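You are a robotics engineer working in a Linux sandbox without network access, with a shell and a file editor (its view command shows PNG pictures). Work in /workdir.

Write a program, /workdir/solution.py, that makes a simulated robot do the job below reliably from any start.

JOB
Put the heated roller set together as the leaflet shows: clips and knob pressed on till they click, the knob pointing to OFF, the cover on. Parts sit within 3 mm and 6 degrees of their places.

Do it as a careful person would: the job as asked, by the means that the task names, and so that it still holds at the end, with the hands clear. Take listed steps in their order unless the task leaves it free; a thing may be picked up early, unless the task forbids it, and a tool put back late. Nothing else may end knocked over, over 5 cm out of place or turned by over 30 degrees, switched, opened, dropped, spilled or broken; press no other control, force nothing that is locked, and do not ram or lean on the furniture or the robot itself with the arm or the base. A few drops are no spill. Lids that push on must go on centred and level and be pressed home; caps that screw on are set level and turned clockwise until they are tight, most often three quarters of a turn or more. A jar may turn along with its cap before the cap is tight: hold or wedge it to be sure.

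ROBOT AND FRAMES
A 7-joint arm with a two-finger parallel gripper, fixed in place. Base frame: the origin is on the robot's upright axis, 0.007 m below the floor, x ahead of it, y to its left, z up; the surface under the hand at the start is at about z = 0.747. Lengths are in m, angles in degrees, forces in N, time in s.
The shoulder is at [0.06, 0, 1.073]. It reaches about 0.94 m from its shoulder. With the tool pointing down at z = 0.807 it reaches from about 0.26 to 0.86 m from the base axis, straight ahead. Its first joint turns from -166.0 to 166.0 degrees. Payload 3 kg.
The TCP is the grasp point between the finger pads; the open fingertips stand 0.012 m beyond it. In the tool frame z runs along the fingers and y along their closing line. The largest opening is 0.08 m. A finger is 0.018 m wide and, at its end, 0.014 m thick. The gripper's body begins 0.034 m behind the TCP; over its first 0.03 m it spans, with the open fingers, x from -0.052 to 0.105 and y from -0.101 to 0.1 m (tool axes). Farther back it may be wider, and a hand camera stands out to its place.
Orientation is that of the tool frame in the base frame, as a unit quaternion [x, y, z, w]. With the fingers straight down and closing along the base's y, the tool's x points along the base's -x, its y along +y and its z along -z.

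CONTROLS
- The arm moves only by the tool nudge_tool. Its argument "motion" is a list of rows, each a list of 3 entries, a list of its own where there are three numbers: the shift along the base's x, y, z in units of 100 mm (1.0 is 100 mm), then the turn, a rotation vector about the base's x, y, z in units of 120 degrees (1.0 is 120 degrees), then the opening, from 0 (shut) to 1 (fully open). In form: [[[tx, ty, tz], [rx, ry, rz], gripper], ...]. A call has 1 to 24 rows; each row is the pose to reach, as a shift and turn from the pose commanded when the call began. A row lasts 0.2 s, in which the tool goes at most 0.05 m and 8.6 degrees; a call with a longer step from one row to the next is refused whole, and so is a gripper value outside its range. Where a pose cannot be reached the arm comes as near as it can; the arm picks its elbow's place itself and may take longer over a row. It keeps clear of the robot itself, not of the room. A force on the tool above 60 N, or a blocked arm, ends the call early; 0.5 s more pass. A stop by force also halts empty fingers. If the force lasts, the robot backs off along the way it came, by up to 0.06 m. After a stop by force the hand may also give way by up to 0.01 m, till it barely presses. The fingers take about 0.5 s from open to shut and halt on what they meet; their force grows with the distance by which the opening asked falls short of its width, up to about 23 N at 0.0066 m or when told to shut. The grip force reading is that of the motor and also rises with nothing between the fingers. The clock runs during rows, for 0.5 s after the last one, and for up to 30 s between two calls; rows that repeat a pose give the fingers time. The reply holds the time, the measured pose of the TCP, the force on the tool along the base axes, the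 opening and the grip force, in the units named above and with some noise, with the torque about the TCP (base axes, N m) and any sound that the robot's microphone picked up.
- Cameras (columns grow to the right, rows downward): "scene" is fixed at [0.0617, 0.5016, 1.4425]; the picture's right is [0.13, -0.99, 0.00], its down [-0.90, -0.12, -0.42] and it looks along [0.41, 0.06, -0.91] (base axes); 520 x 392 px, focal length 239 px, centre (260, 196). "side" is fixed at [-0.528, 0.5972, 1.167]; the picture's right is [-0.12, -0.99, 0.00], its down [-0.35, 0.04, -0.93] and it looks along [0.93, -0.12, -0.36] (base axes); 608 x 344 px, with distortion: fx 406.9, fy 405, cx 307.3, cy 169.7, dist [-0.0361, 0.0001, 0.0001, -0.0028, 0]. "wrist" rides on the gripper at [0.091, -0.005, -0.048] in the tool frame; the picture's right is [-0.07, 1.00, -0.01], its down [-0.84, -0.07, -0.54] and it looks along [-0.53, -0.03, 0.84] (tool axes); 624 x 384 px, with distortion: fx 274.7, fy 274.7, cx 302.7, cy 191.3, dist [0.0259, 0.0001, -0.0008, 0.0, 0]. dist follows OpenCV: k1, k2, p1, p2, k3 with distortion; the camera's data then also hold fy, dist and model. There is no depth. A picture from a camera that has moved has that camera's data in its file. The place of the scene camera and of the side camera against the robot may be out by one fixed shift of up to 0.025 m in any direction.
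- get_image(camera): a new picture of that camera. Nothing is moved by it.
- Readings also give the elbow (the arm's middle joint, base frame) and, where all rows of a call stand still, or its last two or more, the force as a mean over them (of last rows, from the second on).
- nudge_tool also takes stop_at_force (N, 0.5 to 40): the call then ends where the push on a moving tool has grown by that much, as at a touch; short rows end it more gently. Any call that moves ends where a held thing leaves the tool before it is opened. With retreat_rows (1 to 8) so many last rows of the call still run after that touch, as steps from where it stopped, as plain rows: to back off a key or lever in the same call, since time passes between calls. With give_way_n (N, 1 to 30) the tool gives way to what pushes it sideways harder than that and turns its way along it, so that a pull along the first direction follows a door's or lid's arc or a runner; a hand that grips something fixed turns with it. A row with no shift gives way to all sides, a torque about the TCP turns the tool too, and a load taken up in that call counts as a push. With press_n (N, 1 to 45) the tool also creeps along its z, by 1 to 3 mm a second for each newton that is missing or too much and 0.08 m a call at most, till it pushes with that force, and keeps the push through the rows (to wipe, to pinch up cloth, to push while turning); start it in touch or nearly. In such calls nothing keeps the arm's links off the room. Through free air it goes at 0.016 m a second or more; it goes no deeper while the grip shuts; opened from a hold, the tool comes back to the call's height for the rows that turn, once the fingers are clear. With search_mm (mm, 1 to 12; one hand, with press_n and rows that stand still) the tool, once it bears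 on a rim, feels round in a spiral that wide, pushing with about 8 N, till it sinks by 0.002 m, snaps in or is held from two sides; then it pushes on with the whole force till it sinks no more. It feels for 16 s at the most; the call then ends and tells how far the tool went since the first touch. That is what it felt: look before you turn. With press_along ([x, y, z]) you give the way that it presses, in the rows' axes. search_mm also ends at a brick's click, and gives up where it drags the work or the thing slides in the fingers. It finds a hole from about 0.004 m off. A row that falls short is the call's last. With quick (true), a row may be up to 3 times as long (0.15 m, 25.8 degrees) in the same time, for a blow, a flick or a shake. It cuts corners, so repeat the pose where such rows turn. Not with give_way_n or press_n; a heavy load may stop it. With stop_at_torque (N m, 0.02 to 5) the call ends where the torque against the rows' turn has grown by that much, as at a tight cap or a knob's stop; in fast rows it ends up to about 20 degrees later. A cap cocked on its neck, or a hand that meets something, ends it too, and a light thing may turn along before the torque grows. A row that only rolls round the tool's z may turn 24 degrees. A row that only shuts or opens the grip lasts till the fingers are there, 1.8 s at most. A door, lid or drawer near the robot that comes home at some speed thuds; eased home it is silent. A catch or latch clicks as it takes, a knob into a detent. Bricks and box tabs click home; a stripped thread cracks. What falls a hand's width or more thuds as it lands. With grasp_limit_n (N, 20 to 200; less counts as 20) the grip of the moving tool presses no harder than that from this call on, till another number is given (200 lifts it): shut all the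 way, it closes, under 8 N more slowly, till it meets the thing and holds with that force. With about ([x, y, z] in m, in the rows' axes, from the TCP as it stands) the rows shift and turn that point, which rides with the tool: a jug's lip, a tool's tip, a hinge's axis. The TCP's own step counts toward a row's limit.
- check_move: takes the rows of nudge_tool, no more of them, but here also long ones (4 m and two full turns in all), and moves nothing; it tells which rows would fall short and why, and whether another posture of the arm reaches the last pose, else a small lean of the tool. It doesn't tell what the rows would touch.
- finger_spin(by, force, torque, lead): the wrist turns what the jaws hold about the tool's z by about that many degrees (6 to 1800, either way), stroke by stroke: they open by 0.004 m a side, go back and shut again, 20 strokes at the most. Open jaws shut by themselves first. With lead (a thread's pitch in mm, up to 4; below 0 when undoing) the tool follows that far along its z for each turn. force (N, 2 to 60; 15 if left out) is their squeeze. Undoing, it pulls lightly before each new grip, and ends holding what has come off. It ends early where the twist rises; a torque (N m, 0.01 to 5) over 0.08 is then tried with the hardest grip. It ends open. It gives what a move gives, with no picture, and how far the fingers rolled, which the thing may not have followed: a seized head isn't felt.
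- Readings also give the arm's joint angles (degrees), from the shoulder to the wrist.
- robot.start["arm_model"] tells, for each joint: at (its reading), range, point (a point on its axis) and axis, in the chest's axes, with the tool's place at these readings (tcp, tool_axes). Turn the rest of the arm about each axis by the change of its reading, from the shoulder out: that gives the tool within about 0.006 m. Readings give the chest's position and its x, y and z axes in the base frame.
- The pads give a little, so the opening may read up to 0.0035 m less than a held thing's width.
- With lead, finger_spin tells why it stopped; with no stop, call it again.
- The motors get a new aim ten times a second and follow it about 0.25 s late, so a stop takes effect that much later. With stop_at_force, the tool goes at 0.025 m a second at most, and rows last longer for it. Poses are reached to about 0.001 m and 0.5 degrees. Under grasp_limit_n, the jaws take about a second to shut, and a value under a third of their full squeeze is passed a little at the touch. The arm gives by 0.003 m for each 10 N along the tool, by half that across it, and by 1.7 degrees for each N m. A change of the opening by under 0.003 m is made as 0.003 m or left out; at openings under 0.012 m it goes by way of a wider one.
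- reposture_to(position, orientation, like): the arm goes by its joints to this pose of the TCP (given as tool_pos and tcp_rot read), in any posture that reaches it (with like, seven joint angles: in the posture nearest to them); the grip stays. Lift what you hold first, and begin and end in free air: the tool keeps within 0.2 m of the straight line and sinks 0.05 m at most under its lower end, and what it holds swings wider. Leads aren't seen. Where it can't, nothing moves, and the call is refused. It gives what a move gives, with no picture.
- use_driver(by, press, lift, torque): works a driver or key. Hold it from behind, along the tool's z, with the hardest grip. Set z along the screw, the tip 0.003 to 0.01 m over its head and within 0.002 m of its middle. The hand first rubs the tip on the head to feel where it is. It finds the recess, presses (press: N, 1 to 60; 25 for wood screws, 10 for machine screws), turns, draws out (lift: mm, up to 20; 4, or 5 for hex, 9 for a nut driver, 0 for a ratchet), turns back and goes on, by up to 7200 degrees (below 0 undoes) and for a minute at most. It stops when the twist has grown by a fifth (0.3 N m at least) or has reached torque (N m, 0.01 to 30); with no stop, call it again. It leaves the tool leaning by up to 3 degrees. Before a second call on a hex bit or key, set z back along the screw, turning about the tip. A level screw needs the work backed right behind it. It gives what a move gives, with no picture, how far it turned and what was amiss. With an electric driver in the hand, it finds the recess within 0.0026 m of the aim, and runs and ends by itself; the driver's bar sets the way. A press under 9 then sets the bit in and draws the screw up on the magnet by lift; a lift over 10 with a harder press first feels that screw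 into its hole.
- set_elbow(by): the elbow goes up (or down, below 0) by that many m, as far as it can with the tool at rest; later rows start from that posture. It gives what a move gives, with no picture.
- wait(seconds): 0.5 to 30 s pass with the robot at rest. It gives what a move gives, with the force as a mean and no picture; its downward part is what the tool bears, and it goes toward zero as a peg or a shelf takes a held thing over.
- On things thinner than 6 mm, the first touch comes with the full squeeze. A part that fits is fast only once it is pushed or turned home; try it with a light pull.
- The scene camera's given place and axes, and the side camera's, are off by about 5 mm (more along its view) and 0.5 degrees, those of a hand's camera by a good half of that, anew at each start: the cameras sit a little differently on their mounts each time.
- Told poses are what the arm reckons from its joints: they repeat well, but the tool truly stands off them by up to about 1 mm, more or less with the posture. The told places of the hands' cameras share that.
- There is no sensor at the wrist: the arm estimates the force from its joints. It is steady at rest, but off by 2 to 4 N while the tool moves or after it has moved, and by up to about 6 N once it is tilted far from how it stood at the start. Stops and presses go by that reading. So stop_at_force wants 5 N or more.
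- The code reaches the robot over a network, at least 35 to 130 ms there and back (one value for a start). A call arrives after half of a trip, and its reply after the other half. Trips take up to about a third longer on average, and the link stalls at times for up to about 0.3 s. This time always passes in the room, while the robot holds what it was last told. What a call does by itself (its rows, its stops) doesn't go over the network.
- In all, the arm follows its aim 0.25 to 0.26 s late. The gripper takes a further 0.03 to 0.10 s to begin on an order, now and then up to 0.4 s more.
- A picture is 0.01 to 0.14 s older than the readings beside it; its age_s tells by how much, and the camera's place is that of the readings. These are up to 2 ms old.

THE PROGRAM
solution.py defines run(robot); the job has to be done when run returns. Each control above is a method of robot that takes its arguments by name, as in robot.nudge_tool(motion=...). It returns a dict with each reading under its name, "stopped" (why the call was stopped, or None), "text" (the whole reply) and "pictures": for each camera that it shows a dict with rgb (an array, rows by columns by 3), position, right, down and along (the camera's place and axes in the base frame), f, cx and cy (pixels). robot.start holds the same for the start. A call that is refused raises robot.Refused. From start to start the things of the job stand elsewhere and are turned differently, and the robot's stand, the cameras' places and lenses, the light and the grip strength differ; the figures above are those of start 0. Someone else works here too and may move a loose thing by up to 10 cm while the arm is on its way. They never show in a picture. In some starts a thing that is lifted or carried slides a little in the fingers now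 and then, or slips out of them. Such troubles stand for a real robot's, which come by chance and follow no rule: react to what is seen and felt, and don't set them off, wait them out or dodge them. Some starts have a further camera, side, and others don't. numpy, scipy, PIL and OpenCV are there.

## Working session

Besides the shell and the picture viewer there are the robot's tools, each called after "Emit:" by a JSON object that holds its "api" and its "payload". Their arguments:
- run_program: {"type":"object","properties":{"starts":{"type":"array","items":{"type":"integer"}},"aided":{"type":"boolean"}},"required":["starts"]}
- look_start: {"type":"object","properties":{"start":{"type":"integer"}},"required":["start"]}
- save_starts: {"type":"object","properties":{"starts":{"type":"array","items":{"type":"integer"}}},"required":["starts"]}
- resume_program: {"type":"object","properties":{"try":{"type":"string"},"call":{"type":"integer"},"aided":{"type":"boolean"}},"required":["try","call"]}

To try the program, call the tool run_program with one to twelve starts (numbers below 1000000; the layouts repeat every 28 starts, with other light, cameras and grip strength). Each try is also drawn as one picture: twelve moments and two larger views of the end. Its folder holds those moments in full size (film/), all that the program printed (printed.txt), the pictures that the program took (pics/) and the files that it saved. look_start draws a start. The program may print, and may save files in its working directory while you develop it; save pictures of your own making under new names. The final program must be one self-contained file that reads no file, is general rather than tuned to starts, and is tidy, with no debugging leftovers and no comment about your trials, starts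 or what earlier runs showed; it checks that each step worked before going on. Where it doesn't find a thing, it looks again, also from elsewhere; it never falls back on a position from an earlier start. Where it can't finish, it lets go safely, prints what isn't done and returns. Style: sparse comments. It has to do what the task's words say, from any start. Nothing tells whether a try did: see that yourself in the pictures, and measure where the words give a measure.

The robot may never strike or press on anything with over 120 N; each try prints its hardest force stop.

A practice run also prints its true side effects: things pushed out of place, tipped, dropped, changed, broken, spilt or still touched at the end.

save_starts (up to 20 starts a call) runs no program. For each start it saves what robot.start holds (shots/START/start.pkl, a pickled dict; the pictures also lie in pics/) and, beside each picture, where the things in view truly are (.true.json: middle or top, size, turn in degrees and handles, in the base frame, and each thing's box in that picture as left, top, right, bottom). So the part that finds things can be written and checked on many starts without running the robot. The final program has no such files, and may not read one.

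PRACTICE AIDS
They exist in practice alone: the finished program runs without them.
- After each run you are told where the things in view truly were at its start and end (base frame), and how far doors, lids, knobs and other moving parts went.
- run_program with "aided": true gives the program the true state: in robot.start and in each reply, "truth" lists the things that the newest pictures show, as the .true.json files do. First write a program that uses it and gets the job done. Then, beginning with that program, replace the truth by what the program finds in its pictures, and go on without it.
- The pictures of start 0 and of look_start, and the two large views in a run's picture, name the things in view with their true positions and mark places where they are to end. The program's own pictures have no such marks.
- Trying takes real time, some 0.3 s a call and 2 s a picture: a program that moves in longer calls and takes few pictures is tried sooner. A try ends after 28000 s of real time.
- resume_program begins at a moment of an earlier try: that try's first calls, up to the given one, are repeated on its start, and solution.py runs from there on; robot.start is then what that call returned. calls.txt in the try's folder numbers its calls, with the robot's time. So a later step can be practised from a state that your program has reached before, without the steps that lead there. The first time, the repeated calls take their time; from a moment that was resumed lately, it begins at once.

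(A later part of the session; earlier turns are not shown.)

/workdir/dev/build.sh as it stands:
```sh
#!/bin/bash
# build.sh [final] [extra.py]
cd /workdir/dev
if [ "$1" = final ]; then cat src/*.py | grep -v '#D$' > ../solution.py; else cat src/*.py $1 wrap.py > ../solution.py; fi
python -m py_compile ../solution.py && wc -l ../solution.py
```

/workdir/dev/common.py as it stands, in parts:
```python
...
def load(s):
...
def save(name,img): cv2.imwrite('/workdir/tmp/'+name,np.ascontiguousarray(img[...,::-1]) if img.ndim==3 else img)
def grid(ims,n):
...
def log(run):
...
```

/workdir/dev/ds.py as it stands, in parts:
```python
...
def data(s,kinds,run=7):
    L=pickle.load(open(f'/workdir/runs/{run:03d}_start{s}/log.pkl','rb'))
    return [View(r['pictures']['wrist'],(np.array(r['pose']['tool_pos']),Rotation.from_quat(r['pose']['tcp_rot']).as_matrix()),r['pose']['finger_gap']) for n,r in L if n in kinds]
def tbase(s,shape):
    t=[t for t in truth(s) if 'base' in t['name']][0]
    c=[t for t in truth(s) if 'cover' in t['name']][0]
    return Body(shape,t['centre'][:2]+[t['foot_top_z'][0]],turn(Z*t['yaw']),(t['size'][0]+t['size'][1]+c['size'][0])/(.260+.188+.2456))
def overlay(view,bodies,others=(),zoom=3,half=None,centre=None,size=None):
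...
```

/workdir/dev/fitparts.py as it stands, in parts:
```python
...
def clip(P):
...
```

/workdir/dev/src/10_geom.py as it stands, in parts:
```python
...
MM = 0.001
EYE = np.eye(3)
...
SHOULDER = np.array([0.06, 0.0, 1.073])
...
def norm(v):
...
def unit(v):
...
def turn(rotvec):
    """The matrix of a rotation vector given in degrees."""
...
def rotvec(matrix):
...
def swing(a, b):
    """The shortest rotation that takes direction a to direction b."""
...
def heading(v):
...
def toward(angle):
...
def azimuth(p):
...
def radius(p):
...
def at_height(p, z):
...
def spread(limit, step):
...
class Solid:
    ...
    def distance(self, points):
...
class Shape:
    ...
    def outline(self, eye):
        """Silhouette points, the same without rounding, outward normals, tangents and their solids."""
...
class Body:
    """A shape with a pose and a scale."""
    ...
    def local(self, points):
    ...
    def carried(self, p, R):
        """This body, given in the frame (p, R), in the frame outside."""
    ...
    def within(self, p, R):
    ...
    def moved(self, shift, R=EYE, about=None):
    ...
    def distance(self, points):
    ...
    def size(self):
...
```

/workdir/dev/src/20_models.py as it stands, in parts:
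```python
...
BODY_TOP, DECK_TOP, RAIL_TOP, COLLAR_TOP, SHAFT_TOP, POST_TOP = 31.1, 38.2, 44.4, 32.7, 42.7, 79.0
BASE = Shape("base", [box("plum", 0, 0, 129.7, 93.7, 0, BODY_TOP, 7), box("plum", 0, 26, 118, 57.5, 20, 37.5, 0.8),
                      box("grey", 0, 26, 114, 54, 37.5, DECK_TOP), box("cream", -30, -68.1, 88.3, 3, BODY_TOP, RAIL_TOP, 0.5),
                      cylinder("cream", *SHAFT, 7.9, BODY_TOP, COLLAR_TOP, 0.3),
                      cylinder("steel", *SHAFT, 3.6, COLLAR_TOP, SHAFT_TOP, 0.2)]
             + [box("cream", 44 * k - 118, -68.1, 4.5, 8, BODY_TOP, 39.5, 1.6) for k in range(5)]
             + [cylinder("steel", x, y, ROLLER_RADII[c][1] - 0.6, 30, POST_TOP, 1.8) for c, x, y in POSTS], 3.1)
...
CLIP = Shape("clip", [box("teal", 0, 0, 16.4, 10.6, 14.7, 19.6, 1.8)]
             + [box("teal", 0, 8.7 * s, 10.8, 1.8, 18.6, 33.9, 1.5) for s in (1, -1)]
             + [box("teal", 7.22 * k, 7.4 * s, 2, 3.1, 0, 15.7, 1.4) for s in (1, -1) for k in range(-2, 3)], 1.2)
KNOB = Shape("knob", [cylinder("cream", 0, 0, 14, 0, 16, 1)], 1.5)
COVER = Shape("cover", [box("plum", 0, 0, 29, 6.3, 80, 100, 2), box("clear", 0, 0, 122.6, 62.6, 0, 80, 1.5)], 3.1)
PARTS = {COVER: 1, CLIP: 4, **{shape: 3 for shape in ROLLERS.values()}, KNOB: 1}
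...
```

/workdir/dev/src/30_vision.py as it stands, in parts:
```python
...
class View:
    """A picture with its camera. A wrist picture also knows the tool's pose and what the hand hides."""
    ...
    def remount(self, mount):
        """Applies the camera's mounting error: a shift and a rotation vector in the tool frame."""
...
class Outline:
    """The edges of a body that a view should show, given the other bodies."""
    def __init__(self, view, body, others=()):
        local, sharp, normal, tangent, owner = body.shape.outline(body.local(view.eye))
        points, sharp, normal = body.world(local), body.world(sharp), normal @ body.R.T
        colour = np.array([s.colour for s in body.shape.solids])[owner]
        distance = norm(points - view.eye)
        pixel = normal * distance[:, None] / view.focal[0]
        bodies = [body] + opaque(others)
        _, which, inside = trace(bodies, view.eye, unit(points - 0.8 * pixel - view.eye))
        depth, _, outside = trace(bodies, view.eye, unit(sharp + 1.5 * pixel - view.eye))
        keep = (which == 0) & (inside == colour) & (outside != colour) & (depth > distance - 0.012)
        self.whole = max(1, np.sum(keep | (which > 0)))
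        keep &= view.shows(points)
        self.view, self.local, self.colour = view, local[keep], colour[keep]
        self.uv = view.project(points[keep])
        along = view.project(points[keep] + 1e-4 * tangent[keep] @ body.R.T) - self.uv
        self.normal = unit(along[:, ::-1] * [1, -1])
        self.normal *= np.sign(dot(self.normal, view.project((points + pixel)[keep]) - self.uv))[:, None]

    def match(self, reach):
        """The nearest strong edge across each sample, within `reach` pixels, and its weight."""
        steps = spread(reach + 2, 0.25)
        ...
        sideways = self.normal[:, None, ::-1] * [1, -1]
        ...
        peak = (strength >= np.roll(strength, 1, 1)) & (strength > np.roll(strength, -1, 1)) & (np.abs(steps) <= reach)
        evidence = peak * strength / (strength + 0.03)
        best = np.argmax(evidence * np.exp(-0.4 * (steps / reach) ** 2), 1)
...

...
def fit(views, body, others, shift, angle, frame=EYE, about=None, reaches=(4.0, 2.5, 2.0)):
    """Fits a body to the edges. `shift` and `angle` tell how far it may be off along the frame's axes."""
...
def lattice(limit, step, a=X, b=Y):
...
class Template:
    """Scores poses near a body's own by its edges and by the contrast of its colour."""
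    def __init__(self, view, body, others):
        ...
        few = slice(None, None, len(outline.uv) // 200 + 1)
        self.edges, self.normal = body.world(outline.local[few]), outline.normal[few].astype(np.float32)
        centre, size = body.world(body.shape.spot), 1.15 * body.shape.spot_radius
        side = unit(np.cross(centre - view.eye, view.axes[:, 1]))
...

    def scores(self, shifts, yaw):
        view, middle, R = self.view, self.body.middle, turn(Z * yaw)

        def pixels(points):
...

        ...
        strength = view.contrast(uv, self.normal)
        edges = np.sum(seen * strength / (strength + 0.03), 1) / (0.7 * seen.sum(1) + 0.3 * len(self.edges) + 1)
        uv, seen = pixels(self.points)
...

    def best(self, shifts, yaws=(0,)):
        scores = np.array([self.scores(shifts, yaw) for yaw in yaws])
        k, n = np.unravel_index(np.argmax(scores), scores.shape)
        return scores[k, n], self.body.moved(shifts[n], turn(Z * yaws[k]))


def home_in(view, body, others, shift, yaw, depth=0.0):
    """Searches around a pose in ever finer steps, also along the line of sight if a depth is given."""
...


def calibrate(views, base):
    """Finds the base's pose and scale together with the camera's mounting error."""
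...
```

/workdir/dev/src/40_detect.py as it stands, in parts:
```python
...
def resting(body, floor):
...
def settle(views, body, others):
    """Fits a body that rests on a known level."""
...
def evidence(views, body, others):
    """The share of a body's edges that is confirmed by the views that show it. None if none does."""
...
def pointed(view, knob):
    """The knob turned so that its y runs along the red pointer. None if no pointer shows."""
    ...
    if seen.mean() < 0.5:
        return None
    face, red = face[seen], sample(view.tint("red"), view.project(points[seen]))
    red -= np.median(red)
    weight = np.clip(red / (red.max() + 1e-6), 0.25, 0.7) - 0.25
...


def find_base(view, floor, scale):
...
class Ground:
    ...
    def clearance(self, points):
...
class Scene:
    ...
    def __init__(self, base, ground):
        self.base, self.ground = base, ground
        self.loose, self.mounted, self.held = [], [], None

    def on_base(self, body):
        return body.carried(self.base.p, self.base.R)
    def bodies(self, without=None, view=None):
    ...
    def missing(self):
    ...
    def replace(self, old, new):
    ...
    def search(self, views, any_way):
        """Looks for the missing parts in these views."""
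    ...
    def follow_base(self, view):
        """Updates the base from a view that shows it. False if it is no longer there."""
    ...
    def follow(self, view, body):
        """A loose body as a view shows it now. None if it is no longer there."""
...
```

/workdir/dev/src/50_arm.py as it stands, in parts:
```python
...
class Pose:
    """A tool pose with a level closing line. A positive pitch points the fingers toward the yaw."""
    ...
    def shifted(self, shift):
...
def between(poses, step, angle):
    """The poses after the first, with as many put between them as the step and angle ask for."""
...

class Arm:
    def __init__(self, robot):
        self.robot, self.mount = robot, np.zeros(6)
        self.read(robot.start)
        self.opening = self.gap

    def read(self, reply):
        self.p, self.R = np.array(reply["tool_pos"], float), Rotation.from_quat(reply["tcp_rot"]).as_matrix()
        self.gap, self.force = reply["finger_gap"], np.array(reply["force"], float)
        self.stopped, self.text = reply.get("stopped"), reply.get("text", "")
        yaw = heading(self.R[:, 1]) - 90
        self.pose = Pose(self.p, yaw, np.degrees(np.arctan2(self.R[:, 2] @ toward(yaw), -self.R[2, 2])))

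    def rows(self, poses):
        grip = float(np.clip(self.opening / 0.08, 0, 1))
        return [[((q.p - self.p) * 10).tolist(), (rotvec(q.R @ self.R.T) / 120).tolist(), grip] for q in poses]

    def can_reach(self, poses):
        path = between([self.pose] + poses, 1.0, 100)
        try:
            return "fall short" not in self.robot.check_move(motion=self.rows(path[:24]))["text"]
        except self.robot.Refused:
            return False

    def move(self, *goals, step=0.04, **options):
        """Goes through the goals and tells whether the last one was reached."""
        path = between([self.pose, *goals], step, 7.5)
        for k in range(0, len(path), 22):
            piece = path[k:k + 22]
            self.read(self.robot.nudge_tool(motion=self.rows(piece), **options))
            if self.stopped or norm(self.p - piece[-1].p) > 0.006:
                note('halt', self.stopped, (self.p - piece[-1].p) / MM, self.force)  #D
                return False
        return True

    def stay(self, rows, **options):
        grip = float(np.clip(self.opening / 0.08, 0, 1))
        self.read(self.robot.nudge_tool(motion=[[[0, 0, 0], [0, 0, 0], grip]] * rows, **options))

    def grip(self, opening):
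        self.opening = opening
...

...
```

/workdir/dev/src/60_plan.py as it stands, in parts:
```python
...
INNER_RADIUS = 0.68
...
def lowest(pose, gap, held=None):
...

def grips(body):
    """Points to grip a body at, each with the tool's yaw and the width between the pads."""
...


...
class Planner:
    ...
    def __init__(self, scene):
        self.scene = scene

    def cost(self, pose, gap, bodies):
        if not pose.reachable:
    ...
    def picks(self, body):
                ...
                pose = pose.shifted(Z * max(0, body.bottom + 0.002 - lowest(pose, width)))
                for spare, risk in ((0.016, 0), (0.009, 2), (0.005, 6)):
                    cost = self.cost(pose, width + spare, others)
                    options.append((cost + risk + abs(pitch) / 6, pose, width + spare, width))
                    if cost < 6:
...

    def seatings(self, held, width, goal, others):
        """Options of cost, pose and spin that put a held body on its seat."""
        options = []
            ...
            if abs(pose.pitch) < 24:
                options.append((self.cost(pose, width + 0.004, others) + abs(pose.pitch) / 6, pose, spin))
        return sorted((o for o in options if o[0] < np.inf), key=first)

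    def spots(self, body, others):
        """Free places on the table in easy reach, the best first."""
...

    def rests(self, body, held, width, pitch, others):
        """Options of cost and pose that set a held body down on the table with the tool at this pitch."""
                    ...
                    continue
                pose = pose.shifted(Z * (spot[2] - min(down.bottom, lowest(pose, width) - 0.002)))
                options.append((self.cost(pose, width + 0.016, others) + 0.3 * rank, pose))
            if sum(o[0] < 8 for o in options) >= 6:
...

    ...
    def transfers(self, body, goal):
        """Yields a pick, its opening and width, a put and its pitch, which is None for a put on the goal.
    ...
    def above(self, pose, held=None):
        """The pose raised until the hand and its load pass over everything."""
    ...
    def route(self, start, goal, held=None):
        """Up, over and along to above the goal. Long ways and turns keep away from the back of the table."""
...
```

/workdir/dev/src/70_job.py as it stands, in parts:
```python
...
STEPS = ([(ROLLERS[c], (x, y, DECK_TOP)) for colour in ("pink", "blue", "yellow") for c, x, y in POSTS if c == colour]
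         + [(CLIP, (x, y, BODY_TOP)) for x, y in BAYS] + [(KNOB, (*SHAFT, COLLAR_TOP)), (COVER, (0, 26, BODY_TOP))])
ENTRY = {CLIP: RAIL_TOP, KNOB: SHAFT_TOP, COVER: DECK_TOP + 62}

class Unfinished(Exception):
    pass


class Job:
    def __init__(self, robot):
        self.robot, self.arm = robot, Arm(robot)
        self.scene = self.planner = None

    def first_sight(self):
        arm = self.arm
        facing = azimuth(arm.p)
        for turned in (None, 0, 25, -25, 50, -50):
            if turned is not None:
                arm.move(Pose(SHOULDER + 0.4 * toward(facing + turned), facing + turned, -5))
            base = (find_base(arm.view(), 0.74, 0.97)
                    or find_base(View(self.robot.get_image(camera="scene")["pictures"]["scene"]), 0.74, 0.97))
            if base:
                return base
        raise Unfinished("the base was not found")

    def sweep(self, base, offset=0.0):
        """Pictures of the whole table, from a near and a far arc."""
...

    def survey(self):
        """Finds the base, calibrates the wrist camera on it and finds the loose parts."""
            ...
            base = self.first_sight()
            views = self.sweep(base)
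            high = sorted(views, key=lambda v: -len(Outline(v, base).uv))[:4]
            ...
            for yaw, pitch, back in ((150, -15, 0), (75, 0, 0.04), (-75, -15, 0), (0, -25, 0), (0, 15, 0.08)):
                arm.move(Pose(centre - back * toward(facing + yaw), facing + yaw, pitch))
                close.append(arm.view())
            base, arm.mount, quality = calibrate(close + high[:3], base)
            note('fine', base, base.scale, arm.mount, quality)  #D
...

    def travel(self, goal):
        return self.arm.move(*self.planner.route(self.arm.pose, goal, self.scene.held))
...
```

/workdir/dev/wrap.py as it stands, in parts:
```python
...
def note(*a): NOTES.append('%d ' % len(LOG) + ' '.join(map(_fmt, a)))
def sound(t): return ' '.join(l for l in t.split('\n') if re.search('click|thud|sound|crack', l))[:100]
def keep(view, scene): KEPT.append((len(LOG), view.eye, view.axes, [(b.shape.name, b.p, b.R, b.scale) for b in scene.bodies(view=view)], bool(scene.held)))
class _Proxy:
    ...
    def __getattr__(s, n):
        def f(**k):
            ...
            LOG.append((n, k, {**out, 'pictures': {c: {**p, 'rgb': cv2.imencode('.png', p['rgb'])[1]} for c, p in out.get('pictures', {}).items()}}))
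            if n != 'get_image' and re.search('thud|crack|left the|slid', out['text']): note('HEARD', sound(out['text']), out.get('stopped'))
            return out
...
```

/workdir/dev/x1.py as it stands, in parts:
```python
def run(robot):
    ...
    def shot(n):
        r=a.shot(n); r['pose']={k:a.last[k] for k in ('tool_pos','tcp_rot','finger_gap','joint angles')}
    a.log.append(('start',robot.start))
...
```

View /workdir/runs/011_start6/film.png

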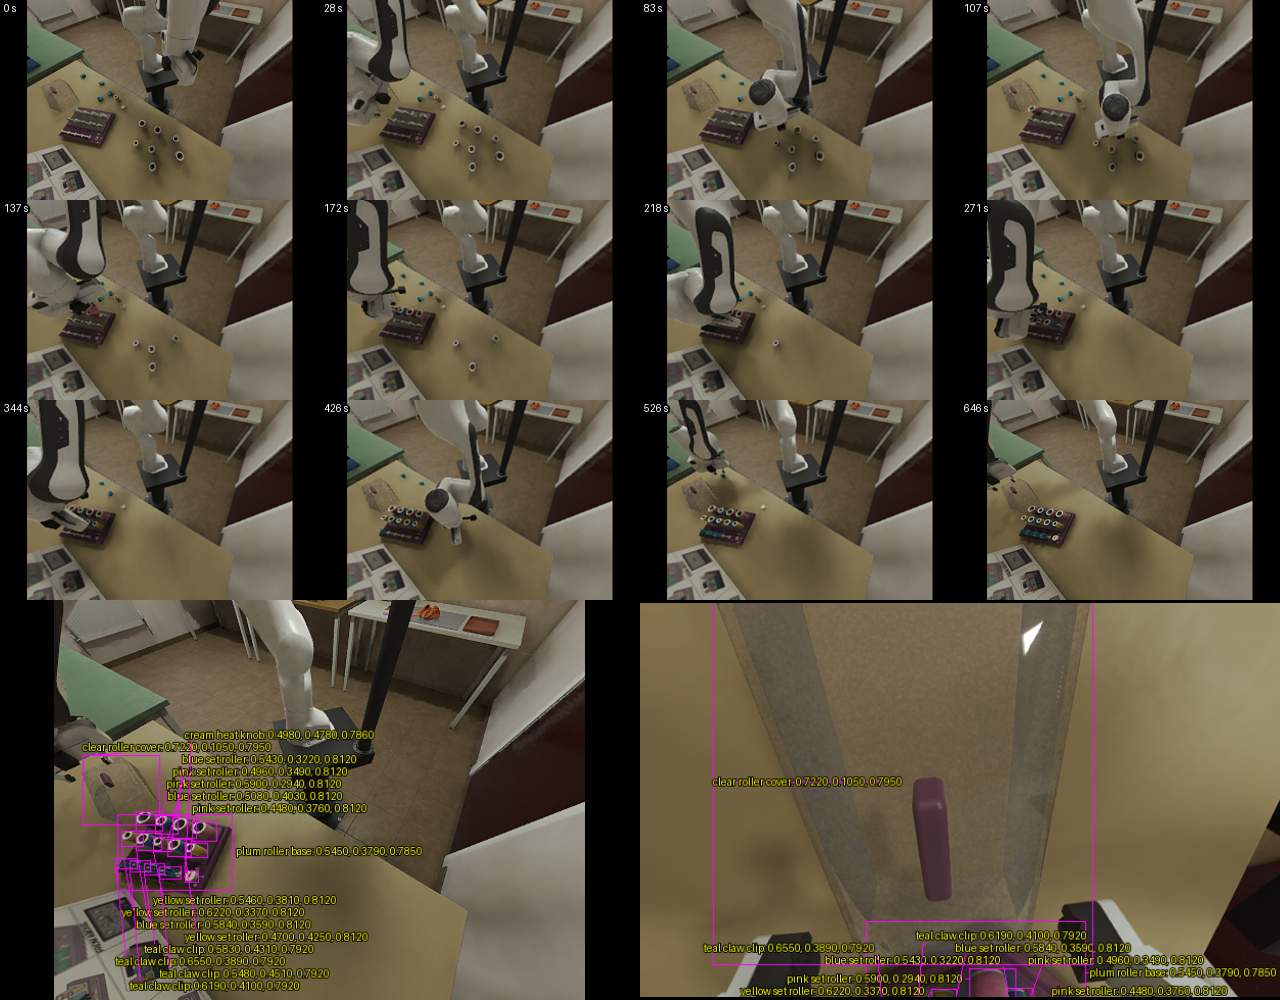

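```bash
cd /workdir/dev && cat >> ds.py <<'E'
SH={s.name:s for s in [BASE,*PARTS]}
class Run:
    def __init__(s,name):
        s.dir=glob.glob(f'/workdir/runs/{name}')[0]; s.start,s.log,s.kept=pickle.load(open(s.dir+'/log.pkl','rb'))
    def pose(s,n):
        for k in range(n-1,-1,-1):
            if 'tool_pos' in s.log[k][2]: return s.log[k][2]
        return s.start
    def view(s,n):
        "n = call number (1-based) of a get_image"
        (c,p),=s.log[n-1][2]['pictures'].items(); p={**p,'rgb':cv2.imdecode(p['rgb'],1)}; r=s.pose(n)
        if c!='wrist': return View(p)
        v=View(p,(np.array(r['tool_pos']),Rotation.from_quat(r['tcp_rot']).as_matrix()),r['finger_gap']); v.bodies=[]
        for k in s.kept:
            if k[0]==n: v.eye,v.axes=k[1:3]; v.bodies=[Body(SH[a],*b) for a,*b in k[3]]; v.held=k[4]
        return v
    def pics(s): return [k+1 for k,l in enumerate(s.log) if l[0]=='get_image']
    def truth(s,n,name=''): return [t for t in s.log[n-1][2].get('truth',[]) if name in t['name']]
E
cat > t.py <<'E'
from ds import *
import re,collections
r=Run('011_start6')
print(r.log[283][2]['text'][:900].split('truth')[0]); print(r.log[283][2].keys())
C=collections.defaultdict(list)
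for k,l in enumerate(r.log):
    for x in l[2]['text'].split('\n'):
        C[re.sub(r'[-\d\.]+','#',x)[:230]].append(k+1)
for k,v in C.items():
    if len(v)<40: print(k,v[:12])
for n in list(range(380,391))+list(range(405,416)):
    p=r.pose(n); t=min(r.truth(n,'clip' if n<400 else 'knob'),key=lambda t:norm(np.array(t['centre'])-p['tool_pos'])); print(n,p['tool_pos'],p['force'][2],t['centre'],t['foot_top_z'],t['yaw'],t['tilt'])
print(np.array([l[2]['joint angles'] for l in r.log if 'joint angles' in l[2]])[::12].T.round()[[2,4]])
E
python t.py
```

```text
time: 445.7
tool_pos: [0.619, 0.4111, 0.8209]
tcp_rot: [0.26, 0.966, 0.004, 0.002]
force: [-6.3, -4.5, 20.0]
mean force: [-4.7, -3.88, 17.98]
torque: [-0.03, 0.21, 0.06]
finger_gap: 0.0
finger_force: 30.8
joint angles: [49.6, 45.0, -15.6, 91.7, 15.7, 44.9, 57.4]
elbow: [0.258, 0.199, 1.2399]
joints allow a turn about the tool's z of: [80.0, -300.0]
chest position: [-0.0006, -0.0004, 1.0729]
chest axes: [[1.0, 0.0, 0.0006], [0.0, 1.0, 0.0004], [-0.0006, -0.0004, 1.0]]
heard: snap
dict_keys(['stopped', 'text', 'time', 'tool_pos', 'tcp_rot', 'force', 'mean force', 'torque', 'finger_gap', 'finger_force', 'joint angles', 'elbow', "joints allow a turn about the tool's z of", 'chest position', 'chest axes', 'heard', 'truth', 'pictures'])
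every row is in reach [29, 46, 63, 80, 97, 114, 131, 148, 168, 186, 201, 235]
stopped in row #: the force on the tool changed by as much as was asked; the commanded pose now lies on the row's line, as far along as the tool got [60, 94, 111, 128, 164, 183, 282, 321, 384, 409]
would fall short: row #, #, # (row #: joint #, # at its end (# is at the shoulder); short by # m and # degrees; another posture of the arm reaches the last pose) [167, 335]
heard: snap [222, 284, 323, 385, 414]
would fall short: row #, #, #, #, #, # (row #: joint #, # at its end (# is at the shoulder); short by # m and # degrees; another posture of the arm reaches the last pose) [227, 229, 230, 231, 232, 328, 329, 330, 331, 332, 333]
would fall short: row #, #, #, #, #, #, # (row #: joint #, # at its end (# is at the shoulder); short by # m and # degrees; another posture of the arm reaches the last pose) [228]
would fall short: row #, #, # (row #: the arm would meet the robot's body; short by # m and # degrees; another posture of the arm reaches the last pose) [233]
would fall short: row #, #, #, # (row #: the arm would meet the robot's body; short by # m and # degrees; another posture of the arm reaches the last pose) [234]
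would fall short: row #, #, # (row #: joint # at its end (# is at the shoulder); short by # m and # degrees; another posture of the arm reaches the last pose) [334]
would fall short: row #, #, #, # (row #: joint # at its end (# is at the shoulder); short by # m and # degrees; another posture of the arm reaches the last pose) [416]
380 [0.5484, 0.4517, 0.8148] 2.3 [0.548, 0.451, 0.794] [0.777, 0.81] 150.0 1
381 [0.5492, 0.4514, 0.8148] 1.2 [0.547, 0.451, 0.794] [0.778, 0.81] 149.0 0
382 [0.5475, 0.4514, 0.84] 1.4 [0.547, 0.451, 0.794] [0.778, 0.81] 149.0 0
383 [0.5477, 0.4515, 0.8402] 1.0 [0.547, 0.451, 0.794] [0.778, 0.81] 149.0 0
384 [0.5485, 0.4517, 0.8226] 1.4 [0.548, 0.452, 0.794] [0.778, 0.81] 149.0 0
385 [0.5487, 0.4513, 0.8211] 10.5 [0.548, 0.451, 0.792] [0.776, 0.809] 149.0 1
386 [0.5487, 0.4514, 0.8208] 20.2 [0.548, 0.451, 0.792] [0.776, 0.809] 149.0 1
387 [0.5488, 0.4515, 0.8204] 30.1 [0.548, 0.451, 0.792] [0.776, 0.809] 149.0 1
388 [0.5488, 0.4516, 0.8202] 37.6 [0.548, 0.451, 0.792] [0.776, 0.809] 149.0 1
389 [0.5488, 0.4517, 0.82] 45.7 [0.548, 0.451, 0.792] [0.776, 0.809] 149.0 1
390 [0.5478, 0.4515, 0.8634] 1.0 [0.548, 0.451, 0.792] [0.776, 0.808] 149.0 0
405 [0.4988, 0.4789, 0.7983] 1.5 [0.498, 0.478, 0.787] [0.78, 0.795] 150.0 0
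406 [0.4988, 0.4789, 0.7983] 1.6 [0.498, 0.478, 0.787] [0.78, 0.795] 150.0 0
407 [0.498, 0.4772, 0.8239] 0.6 [0.498, 0.478, 0.787] [0.78, 0.795] 150.0 0
408 [0.4981, 0.4783, 0.8243] 0.7 [0.498, 0.478, 0.787] [0.78, 0.795] 150.0 0
409 [0.4986, 0.4789, 0.8075] 2.1 [0.498, 0.478, 0.787] [0.78, 0.795] 150.0 0
410 [0.4991, 0.4783, 0.8072] 11.4 [0.498, 0.478, 0.787] [0.779, 0.795] 149.0 0
411 [0.4991, 0.4783, 0.8071] 21.5 [0.498, 0.478, 0.787] [0.779, 0.794] 149.0 0
412 [0.4991, 0.4784, 0.807] 29.7 [0.498, 0.478, 0.787] [0.779, 0.794] 149.0 0
413 [0.4991, 0.4784, 0.8069] 38.2 [0.498, 0.478, 0.787] [0.779, 0.794] 150.0 0
414 [0.4993, 0.4781, 0.8062] 44.5 [0.498, 0.478, 0.786] [0.778, 0.793] 150.0 0
415 [0.4979, 0.4782, 0.8649] -0.8 [0.498, 0.478, 0.786] [0.778, 0.793] 150.0 0
[[-36. -20. -21. -23. -14. -32.  -7.  -3. -18. -10.  -4.   9. -10. -27. -19.  23.  -7. -16. -12.   6.  -3.   2.  22.  28.  31.  42.]
 [-15.  11.  19.  12.   8.  14.   7.   4.  19.   8.   6.  10.  -5.  29.  -2.  27.   4.  16.  96.  -6.   3.  -3. -27. -27. -24. -42.]]
```

```bash
cd /workdir/dev && cat > show.py <<'E'
from ds import *
import sys
r=Run(sys.argv[1]); ims=[]
for a in sys.argv[2:]:
    n=max(k for k in r.pics() if k<=int(a.rstrip('r'))); v=r.view(n)
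    im=np.ascontiguousarray(overlay(v,[] if a[-1]=='r' else v.bodies,zoom=1.1)[::-1,::-1]); cv2.putText(im,str(n),(5,20),0,.7,(255,255,0),2); ims.append(im)
save('a.png',grid(ims,2))
E
python show.py 011_start6 58 143 276 403 361 420
```

```text
(no output)
```

View /workdir/tmp/a.png

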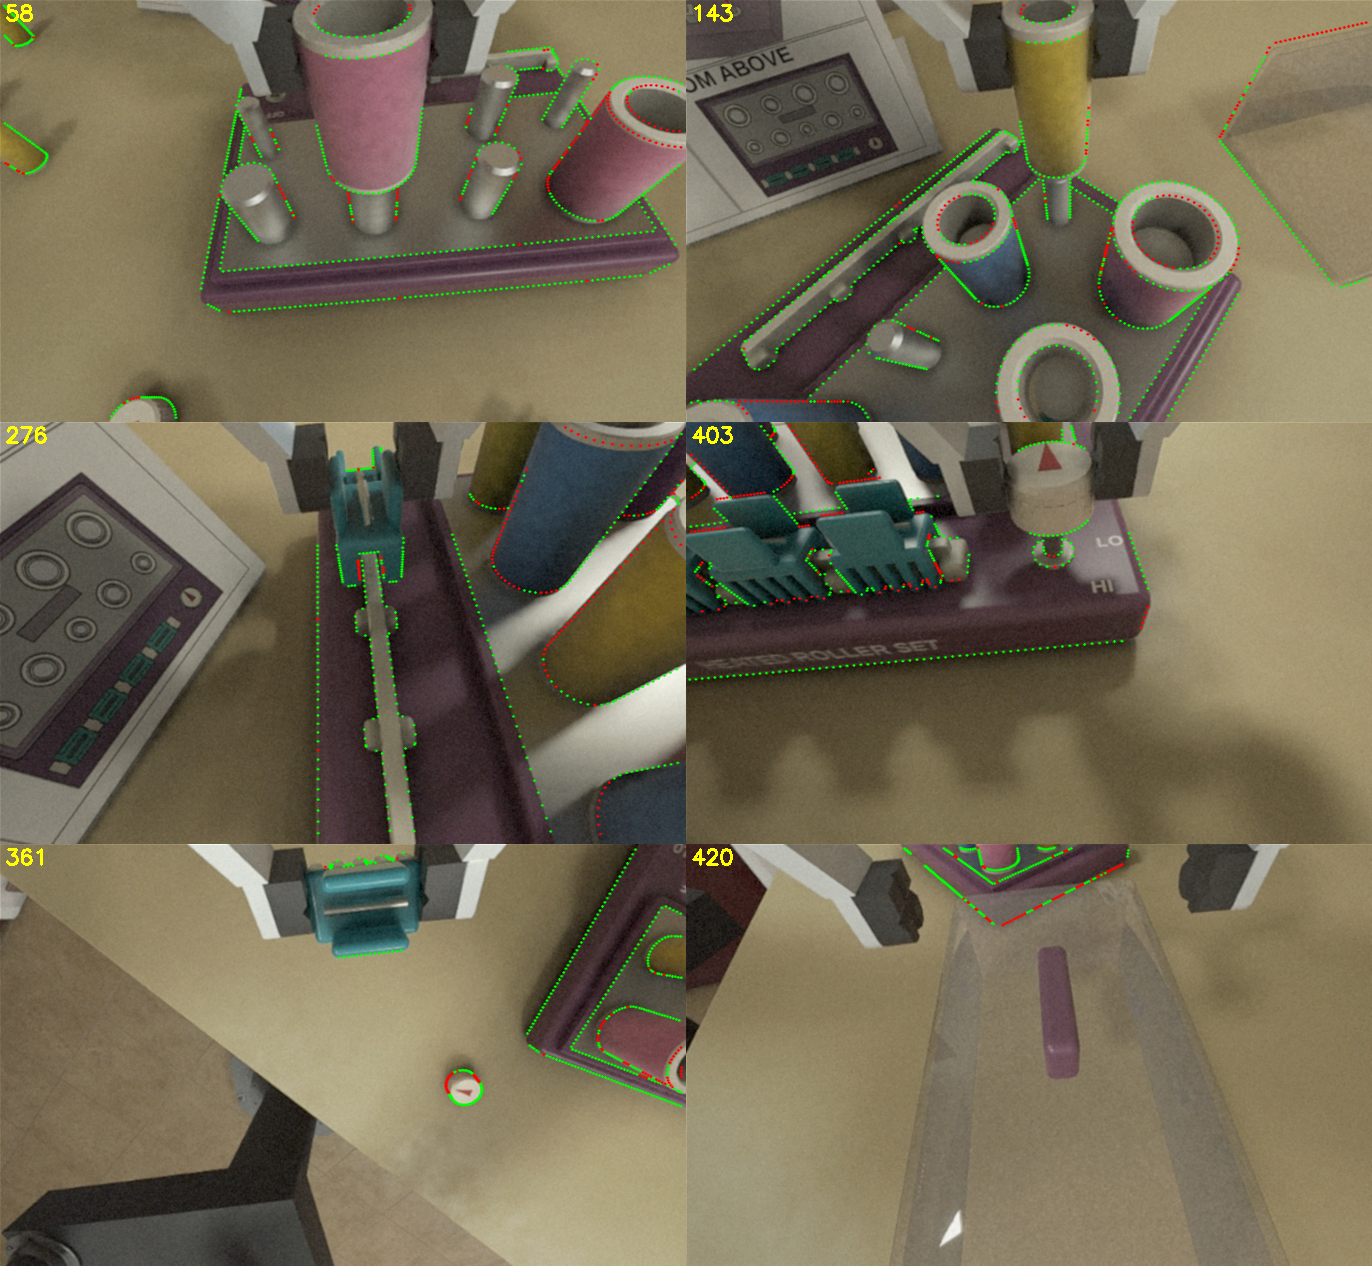

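```bash
cd /workdir/dev && python - <<'E'
p='src/30_vision.py'; s=open(p).read()
s=s.replace('''    def scores(self, shifts, yaw):
        view, middle, R = self.view, self.body.middle, turn(Z * yaw)
''','''    def scores(self, shifts, R):
        view, middle = self.view, self.body.middle
''')
s=s.replace('''    def best(self, shifts, yaws=(0,)):
        scores = np.array([self.scores(shifts, yaw) for yaw in yaws])
        k, n = np.unravel_index(np.argmax(scores), scores.shape)
        return scores[k, n], self.body.moved(shifts[n], turn(Z * yaws[k]))
''','''    def best(self, shifts, turns=(EYE,)):
        scores = np.array([self.scores(shifts, R) for R in turns])
        k, n = np.unravel_index(np.argmax(scores), scores.shape)
        return scores[k, n], self.body.moved(shifts[n], turns[k])
''')
a=s.index('def home_in'); b=s.index('def calibrate')
s=s[:a]+'''def home_in(view, body, others, shift, angle, depth=0.0, frame=EYE):
    """Searches in the frame's plane in ever finer steps, also along the line of sight if a depth is given."""
    while True:
        along = [unit(body.middle - view.eye) * d for d in spread(depth, depth / 2)] if depth else [0 * Z]
        shifts = np.concatenate([lattice(shift, shift / 3, frame[:, 0], frame[:, 1]) + d for d in along])
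        turns = [turn(frame[:, 2] * a) for a in spread(angle, angle / 3)] if angle else [EYE]
        score, body = Template(view, body, others).best(shifts, turns)
        if shift < 0.003:
            return score, body
        shift, angle, depth = 0.4 * shift, 0.4 * angle, 0.5 * depth


'''+s[b:]
s=s.replace('''        self.view, self.local, self.colour = view, local[keep], colour[keep]
''','''        self.view, self.local = view, local[keep]
        self.usual = np.where(colour[keep] == "clear", 0.012, 0.03)
''')
s=s.replace("evidence = peak * strength / (strength + 0.03)","evidence = peak * strength / (strength + self.usual[:, None])")
s=s.replace('''outline.normal[few].astype(np.float32)
''','''np.float32(outline.normal[few])
        self.usual = np.float32(outline.usual[few])
''').replace("seen * strength / (strength + 0.03)","seen * strength / (strength + self.usual)")
open(p,'w').write(s)

p='src/40_detect.py'; s=open(p).read()
s=s.replace('''        self.loose, self.mounted, self.held = [], [], None
''','''        self.loose, self.mounted, self.held = [], [], None
        self.last_lost = base.p
''')
s=s.replace('''            return None
        return seen.shape is KNOB and seen.tilt < 10 and pointed(view, seen) or seen
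''','''            self.last_lost = body.middle
            return None
        return seen.shape is KNOB and seen.tilt < 10 and pointed(view, seen) or seen

    def follow_held(self, view, doubt=False):
        """Updates the held part. It is taken to sit as it was gripped unless the view speaks against that."""
        (p, R), others = view.tool, self.bodies()
        body = self.held.carried(p, R)
        firm = fit([view], body, others, [0.001, 0.0004, 0.00005], [0.1, 0.1, 0.1], R, p, (7.0, 4.0, 2.5))
        slid = home_in(view, body, others, 0.009, 4 if body.shape is COVER else 15, frame=R[:, [2, 0, 1]])[1]
        fits = [firm] + [fit([view], b, others, [0.003, 0.0004, 0.003], [0.1, 4, 0.1], R, p) for b in (firm, slid)]
        quality = [Outline(view, b, others).quality() for b in fits]
        note('held', *[x for b in fits for x in ((b.p - body.p) @ R / MM, round(rotvec(b.R @ body.R.T) @ R[:, 1], 1))], np.round(quality, 2).tolist())  #D
        best = np.argmax(np.add(quality, [0.03 if doubt else 0.17, 0.05, 0]))
        if quality[best] > 0.3:
            self.held = fits[best].within(p, R)

    def seated(self, view, seat):
        """Whether a view shows a part on this seat."""
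        goal = self.on_base(seat)
        others = [b for b in self.bodies() if norm(b.p - goal.p) > 0.001]
        score, body = home_in(view, goal, others, 0.002, 0)
        body = settle([view], body, others)
        if seat.shape is KNOB:
            body = pointed(view, body)
        note('seated', round(score, 2), body and ((body.p - goal.p) @ goal.R / MM), body and rotvec(body.R @ goal.R.T)[2], body and Outline(view, body, others).quality())  #D
        return bool(body and score > 0.7 and norm(body.p - goal.p) < 0.003 and norm(rotvec(body.R @ goal.R.T)) < 6
                    and Outline(view, body, others).quality() > 0.35)
''')
open(p,'w').write(s)

p='src/50_arm.py'; s=open(p).read()
a=s.index('class Arm:')
s=s[:a]+'''class Arm:
    def __init__(self, robot):
        self.robot, self.mount, self.clicks = robot, np.zeros(6), 0
        self.read(robot.start)
        self.opening = self.gap

    def read(self, reply):
        self.p, self.R = np.array(reply["tool_pos"], float), Rotation.from_quat(reply["tcp_rot"]).as_matrix()
        self.gap, self.stopped = reply["finger_gap"], reply.get("stopped")
        self.force = np.array(reply["force"], float)
        self.clicks += any(word in str(reply.get("heard")) for word in ("snap", "click"))
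        yaw = heading(self.R[:, 1]) - 90
        self.pose = Pose(self.p, yaw, np.degrees(np.arctan2(self.R[:, 2] @ toward(yaw), -self.R[2, 2])))

    def row(self, shift, rotation):
        return [(shift * 10).tolist(), (rotation / 120).tolist(), float(np.clip(self.opening / 0.08, 0, 1))]

    def rows(self, poses):
        rows, rotation = [], np.zeros(3)
        for pose in poses:
            short = rotvec(pose.R @ self.R.T)
            rotation = min((short + k * unit(short) for k in (0, -360, 360)), key=lambda r: norm(r - rotation))
            rows.append(self.row(pose.p - self.p, rotation))
        return rows

    def can_reach(self, poses):
        path = between([self.pose] + poses, 1.0, 100)
        try:
            return "fall short" not in self.robot.check_move(motion=self.rows(path[:24]))["text"]
        except self.robot.Refused:
            return False

    def move(self, *goals, step=0.04, **options):
        """Goes through the goals and tells whether the last one was reached."""
        path = between([self.pose, *goals], step, 7.5)
        for k in range(0, len(path), 22):
            piece = path[k:k + 22]
            self.read(self.robot.nudge_tool(motion=self.rows(piece), **options))
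            if self.stopped or norm(self.p - piece[-1].p) > 0.006:
                note('halt', str(self.stopped)[:90], (self.p - piece[-1].p) / MM, self.force)  #D
                return False
        return True

    def nudge(self, *shifts, **options):
        """Shifts the commanded pose, which differs from the measured one while the tool presses."""
        self.read(self.robot.nudge_tool(motion=[self.row(shift, 0 * Z) for shift in shifts], **options))

    def grip(self, opening):
        self.opening = opening
        for _ in range(3):
            before = self.gap
            self.nudge(0 * Z, 0 * Z)
            if abs(self.gap - opening) < 0.002 or opening == 0 and self.gap < before - 0.002:
                break

    def press(self, limit):
        """Pushes down ever harder, giving way sideways, until something clicks or the force reaches the limit."""
        clicks, sunk = self.clicks, np.zeros(3)
        while self.clicks == clicks and self.force[2] < limit and sunk[2] > -0.04:
            shift = at_height(np.clip(0.00015 * self.force, -0.001, 0.001),
                              -np.clip(0.0004 * (limit - self.force[2]), 0.001, 0.004))
            self.nudge(shift)
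            note('press', self.p[2] * 1e3 % 100, self.force, self.clicks - clicks)  #D
            if self.stopped:
                return
            sunk += shift
        self.nudge(-sunk / 2, -sunk)

    def view(self):
        view = View(self.robot.get_image(camera="wrist")["pictures"]["wrist"], (self.p, self.R), self.gap)
        view.remount(self.mount)
        return view


'''
open(p,'w').write(s)

p='src/70_job.py'; s=open(p).read()
a=s.index('    def sweep'); b=s.index('    def survey')
s=s[:a]+'''    def view_from(self, pose):
        self.arm.move(pose)
        return self.arm.view()

'''+s[b:]
s=s.replace("views = self.sweep(base)","views = [self.view_from(pose) for pose in overview(base)]")
s=s.replace('''                arm.move(Pose(centre - back * toward(facing + yaw), facing + yaw, pitch))
                close.append(arm.view())
''','''                close.append(self.view_from(Pose(centre - back * toward(facing + yaw), facing + yaw, pitch)))
''')
s=s.replace('''class Unfinished(Exception):
    pass
''','''class Unfinished(Exception):
    """The job cannot go on."""


class Setback(Exception):
    """A transfer failed and has to be planned anew."""


def overview(base, offset=0.0):
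    """Poses on a near and a far arc from which the wrist camera sees the whole table."""
    return [Pose(SHOULDER + r * toward(angle), angle + 3 * offset, -10)
            for r, angles in ((0.38, (-36, 0, 36)), (0.6, (42, 22, 2, -18, -36)))
            for angle in azimuth(base.p) + offset + np.array(angles)]


def around(point, floor):
    """Poses from which the wrist camera sees a place from several sides."""
    centre = at_height(SHOULDER + np.clip(radius(point), 0.36, INNER_RADIUS) * toward(azimuth(point)), floor + 0.2)
    return [Pose(centre, azimuth(point) + twist, -10) for twist in (0, -80, 80, 165)]
''')
a=s.index('    def travel')
s=s[:a]+'''    def move(self, *goals, **options):
        """Moves the arm and makes sure that a held part is still in the fingers."""
        arm, scene = self.arm, self.scene
        arrived = arm.move(*goals, **options)
        if scene.held and arm.stopped:
            arm.nudge(0 * Z)
        if scene.held and arm.gap < min(0.008, self.width - 0.006):
            scene.held, scene.last_lost = None, arm.p
            raise Setback("a part slipped out of the fingers")
        return arrived

    def travel(self, goal):
        """Goes to above a pose, with the fingers wide open if they are empty."""
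        arm, held = self.arm, self.scene.held
        for _ in range(3):
            clear = self.planner.above(arm.pose, held)
            if clear.p[2] > arm.p[2] + 0.005 and not self.move(clear, step=0.02):
                continue
            if not held:
                arm.opening = 0.08
            if self.move(*self.planner.route(arm.pose, goal, held)[1:]):
                return
        raise Setback("the arm did not get through")

    def look(self, doubt=False):
        """Takes a picture and brings the scene up to date with it."""
        scene, view = self.scene, self.arm.view()
        if scene.held:
            scene.follow_held(view, doubt)
        if not scene.follow_base(view):
            back = self.arm.pose
            self.relocate_base()
            self.travel(back)
        for body in list(scene.loose):
            scene.replace(body, scene.follow(view, body))
        scene.search([view], any_way=True)
        keep(view, scene)  #D
        return view

    def relocate_base(self):
        scene = self.scene
        for pose in sorted(overview(scene.base), key=lambda q: norm(q.p - scene.base.p)):
            self.travel(pose)
            view = self.arm.view()
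            base = find_base(view, scene.ground.height, scene.base.scale)
            if base:
                ray = unit(base.p - view.eye)
                scene.base = base.moved(ray * (scene.ground.height - base.p[2]) / ray[2])
            if scene.follow_base(view) and evidence([view], scene.base, ()):
                return
        raise Unfinished("the base was lost from sight")

    def find_missing(self, shape):
        """Looks where a part was last known, and over the whole table if no part of this shape is left."""
        scene = self.scene
        poses = around(scene.last_lost, scene.ground.height) if scene.last_lost is not None else []
        if not self.nearest(shape, self.arm.p):
            poses += overview(scene.base, 9) + overview(scene.base, -9)
        for pose in poses:
            if scene.missing():
                self.travel(pose)
                self.look()
        scene.last_lost = None

    def nearest(self, shape, point):
        return min((b for b in self.scene.loose if b.shape is shape), key=lambda b: norm(b.middle - point), default=None)

    def plan(self, body, goal):
        for pick, opening, width, put, pitch in self.planner.transfers(body, goal):
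            held = body.within(pick.p, pick.R)
            way = self.planner.route(self.arm.pose, pick) + [pick] + self.planner.route(pick, put, held) + [put]
            if self.arm.can_reach(way):
                note('plan', body.shape.name, body, pick, round((opening - width) / MM), put, pitch)  #D
                return pick, opening, width, pitch
            note('out of reach', pick, put)  #D
        self.travel(around(body.p, self.scene.ground.height)[0])
        self.look()
        raise Setback("there is no safe way to take it")

    def pick(self, body, pose, opening):
        arm, scene = self.arm, self.scene
        self.travel(pose)
        self.look()
        seen = self.nearest(body.shape, body.middle)
        turned = rotvec(seen.R @ body.R.T) if seen and not (body.spins and seen.spins) else 0 * Z
        if not seen or norm(seen.middle - body.middle) > 0.006 or norm(turned) > 10:
            raise Setback("the part is not where it was")
        pose = Pose(seen.middle + turn(turned) @ (pose.p - body.middle), pose.yaw + turned[2], pose.pitch)
        if clearance(pose, opening, scene.bodies(seen), scene.ground) < 0.0005:
            raise Setback("something is in the way")
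        arm.opening = opening
        if self.move(pose.shifted(Z * 0.035), step=0.02) and self.move(pose, step=0.005, stop_at_force=8):
            arm.grip(0)
            note('gripped', round((arm.gap - self.width) / MM, 1), (arm.p - pose.p) / MM, arm.force)  #D
            if -0.005 < arm.gap - self.width < 0.003:
                scene.replace(seen, None)
                scene.held = squared(seen.within(arm.p, arm.R))
                return
            arm.grip(opening)
        self.planner.failed.append(pose)
        raise Setback("the part could not be gripped")

    def release(self, spare):
        arm, scene = self.arm, self.scene
        body, scene.held = scene.held.carried(arm.p, arm.R), None
        arm.grip(max(self.width, arm.gap) + spare)
        return body

    def set_down(self, pitch):
        """Puts the held part on a free place of the table."""
        arm, scene, planner = self.arm, self.scene, self.planner
        for _ in range(3):
            options = planner.rests(scene.held.carried(arm.p, arm.R), scene.held, self.width, pitch, scene.bodies())
            pose = next((q for _, q in options[:12] if arm.can_reach(planner.route(arm.pose, q, scene.held) + [q])), None)
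            if not pose:
                pitch = 0.0
                continue
            self.travel(pose)
            self.look()
            if planner.is_free(pose, scene.held, self.width):
                break
        else:
            raise Unfinished("there is no free place on the table")
        pose = planner.lowered(pose, scene.held, self.width)
        if self.move(pose.shifted(Z * 0.02), step=0.02):
            self.move(pose, step=0.004, stop_at_force=8)
        scene.loose.append(resting(squared(self.release(0.014), Z), scene.ground.height))

    def insert(self, seat):
        """Lowers the held part onto its seat and lets go. False if it would not go on."""
        arm, scene = self.arm, self.scene
        lead = ENTRY.get(seat.shape, POST_TOP) * MM * seat.scale - seat.p[2]
        spin, misses = None, 0
        for _ in range(12):
            options = self.planner.seatings(scene.held, self.width, scene.on_base(seat), scene.bodies(), spin)
            if not options or misses > 3:
                return False
            _, pose, spin = options[0]
            hover = pose.shifted(Z * (lead + 0.008))
            if norm((hover.p - arm.p)[:2]) > 0.015 or abs(hover.yaw - arm.pose.yaw) > 10:
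                self.travel(hover)
            elif norm(hover.p - arm.p) > 0.003:
                self.move(at_level(hover, arm.p[2]), hover, step=0.02)
            else:
                self.move(hover)
                if self.lower(pose, lead, seat.shape, feel=misses >= 2):
                    self.release(0.004)
                    scene.mounted.append(seat)
                    return True
                misses += 1
                self.move(at_level(arm.pose, hover.p[2]), step=0.01)
            self.look(doubt=misses > 0)
        return False

    def lower(self, pose, lead, shape, feel):
        """Lowers the held part to a pose and tells whether it went on far enough to be let go."""
        arm = self.arm
        enough = {CLIP: 0.006, KNOB: 0.0045, COVER: 0.0025}.get(shape, 0.02)
        for _ in range(3):
            before = arm.p[2]
            self.move(pose.shifted(Z * -0.0005), step=0.004, stop_at_force=12)
            left = arm.p[2] - pose.p[2]
            note('lowered', (arm.p - pose.p) / MM, arm.force)  #D
            if left < 0.003 or before - arm.p[2] < 0.002 or left > lead - 0.003:
                break
            pose = at_level(arm.pose, pose.p[2])
        if left > enough and feel:
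            arm.nudge(0 * Z, 0 * Z, press_n=8, search_mm=4)
            left = arm.p[2] - pose.p[2]
            note('felt', (arm.p - pose.p) / MM, arm.force, arm.stopped)  #D
        return left < enough

    def press_home(self, seat):
        """Presses a part on its seat with the shut fingertips."""
        arm, scene = self.arm, self.scene
        goal = scene.on_base(seat)
        pose = self.planner.pressing(goal, arm.pose.yaw)
        self.travel(pose)
        arm.grip(0)
        self.move(pose.shifted(Z * 0.014), step=0.02)
        self.move(pose.shifted(Z * -0.002), step=0.003, stop_at_force=8)
        note('touch', (arm.p - pose.p) / MM, arm.force)  #D
        arm.press(54)

    def confirm(self, seat):
        """Looks at a seat, if need be from several sides. A part that is not seen there counts as missing."""
        scene = self.scene
        for pose in [self.arm.pose] + around(scene.on_base(seat).p, scene.ground.height):
            self.travel(pose)
            if scene.seated(self.look(), seat):
                return
        scene.mounted.remove(seat)
        scene.last_lost = scene.on_base(seat).p
        raise Setback("the part is not on its seat")

    def fetch(self, seat):
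        """Makes one transfer that brings a part onto the seat or nearer to that."""
        scene = self.scene
        self.find_missing(seat.shape)
        body = self.nearest(seat.shape, self.arm.p)
        if not body:
            raise Unfinished(f"no {seat.shape.name} was found")
        pose, opening, self.width, pitch = self.plan(body, scene.on_base(seat))
        self.pick(body, pose, opening)
        if pitch is not None:
            self.set_down(pitch)
        elif not self.insert(seat):
            raise Setback("the part would not go on")

    def mount(self, shape, place):
        arm, scene = self.arm, self.scene
        seat = Body(shape, np.array(place) * MM * scene.base.scale, EYE, scene.base.scale)
        clicks, trouble = arm.clicks, "it was moved too often"
        for _ in range(14):
            try:
                if scene.held:
                    self.set_down(self.planner.level_pitch(scene.held))
                if seat not in scene.mounted:
                    clicks = arm.clicks
                    self.fetch(seat)
                if seat in scene.mounted:
                    self.confirm(seat)
                    if shape not in (CLIP, KNOB) or arm.clicks > clicks:
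                        return
                    self.press_home(seat)
                    trouble = "it did not click"
            except Setback as setback:
                trouble = setback
                note('SETBACK', shape.name, setback)  #D
        raise Unfinished(f"the {shape.name} could not be put on: {trouble}")


def run(robot):
    job = Job(robot)
    try:
        job.survey()
        for shape, place in STEPS:
            job.mount(shape, place)
        print("The roller set is put together.")
    except Unfinished as trouble:
        print("Not done:", trouble)
'''
s=s.replace("self.scene = self.planner = None\n","self.scene = self.planner = None\n        self.width = 0.0\n")
open(p,'w').write(s)

p='src/60_plan.py'; s=open(p).read()
s=s.replace('''def grips(body):''','''def at_level(pose, z):
    return Pose(at_height(pose.p, z), pose.yaw, pose.pitch)


def squared(body, normal=Y):
    """A body as it ends up against flat faces with this normal. Between the pads it is centred too."""
    inside = normal @ body.R
    if body.shape.is_round:
        inside = inside * ([0, 0, 1] if abs(inside[2]) > 0.7 else [1, 1, 0])
    else:
        inside = inside * (np.abs(inside) == np.abs(inside).max())
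    return body.moved(-normal * (body.middle @ normal), swing(body.R @ unit(inside), normal))


def grips(body):''')
s=s.replace('''        self.scene = scene

''','''        self.scene, self.failed = scene, []

''')
s=s.replace('''                for spare, risk in''','''                tried = sum(norm(q.p - pose.p) < 0.01 and abs(q.yaw - pose.yaw) < 25 for q in self.failed)
                for spare, risk in''').replace("cost + risk + abs(pitch) / 6,","cost + risk + abs(pitch) / 6 + 3 * tried,")
s=s.replace('''    def seatings(self, held, width, goal, others):
        """Options of cost, pose and spin that put a held body on its seat."""''','''    def seatings(self, held, width, goal, others, chosen=None):
        """Options of cost, pose and spin that put a held body on its seat. A spin once chosen is favoured."""''')
s=s.replace('''                options.append((self.cost(pose, width + 0.004, others) + abs(pose.pitch) / 6, pose, spin))
''','''                cost = self.cost(pose, width + 0.004, others) + abs(pose.pitch) / 6 - 10 * (spin == chosen)
                options.append((cost, pose, spin))
''')
s=s.replace('''                pose = pose.shifted(Z * (spot[2] - min(down.bottom, lowest(pose, width) - 0.002)))
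''','''                pose = self.lowered(pose, held, width)
''')
s=s.replace('''    def spots(self''','''    def pressing(self, goal, yaw):
        """The pose in which the shut fingertips touch the top of a seated part."""
        others = [b for b in self.scene.bodies() if norm(b.p - goal.p) > 0.001]
        poses = [Pose(at_height(goal.p, goal.top + 0.012), heading(goal.R[:, 0]) + spin)
                 for spin in range(0, 360, 15 if goal.shape.is_round else 180)]
        return min(poses, key=lambda q: min(self.cost(q, 0, others), 99) + abs(q.yaw - yaw) / 40)

    def lowered(self, pose, held, width):
        bottom = min(held.carried(pose.p, pose.R).bottom, lowest(pose, width) - 0.002)
        return pose.shifted(Z * (self.scene.ground.height - bottom))

    def is_free(self, pose, held, width):
        down, others = held.carried(pose.p, pose.R), self.scene.bodies()
        room = min(b.distance(at_height(down.middle, down.bottom)[None])[0] for b in others) - norm(down.size[:2]) / 2
        return room > 0.01 and self.cost(pose, width + 0.014, others) < np.inf

    def level_pitch(self, held):
        """The pitch nearest to straight down at which the held body would rest flat."""
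        pitch = np.degrees(np.arctan2(-held.R[0, 2], -held.R[2, 2]))
        return (pitch + 55) % 90 - 55

    def spots(self''')
open(p,'w').write(s)
s=open('wrap.py').read()
s=s.replace("if n != 'get_image' and re.search('thud|crack|left the|slid', out['text']): note('HEARD', sound(out['text']), out.get('stopped'))","if out.get('heard'): note('HEARD', out['heard'])")
open('wrap.py','w').write(s)
E
./build.sh
```

```text
1429 ../solution.py
```

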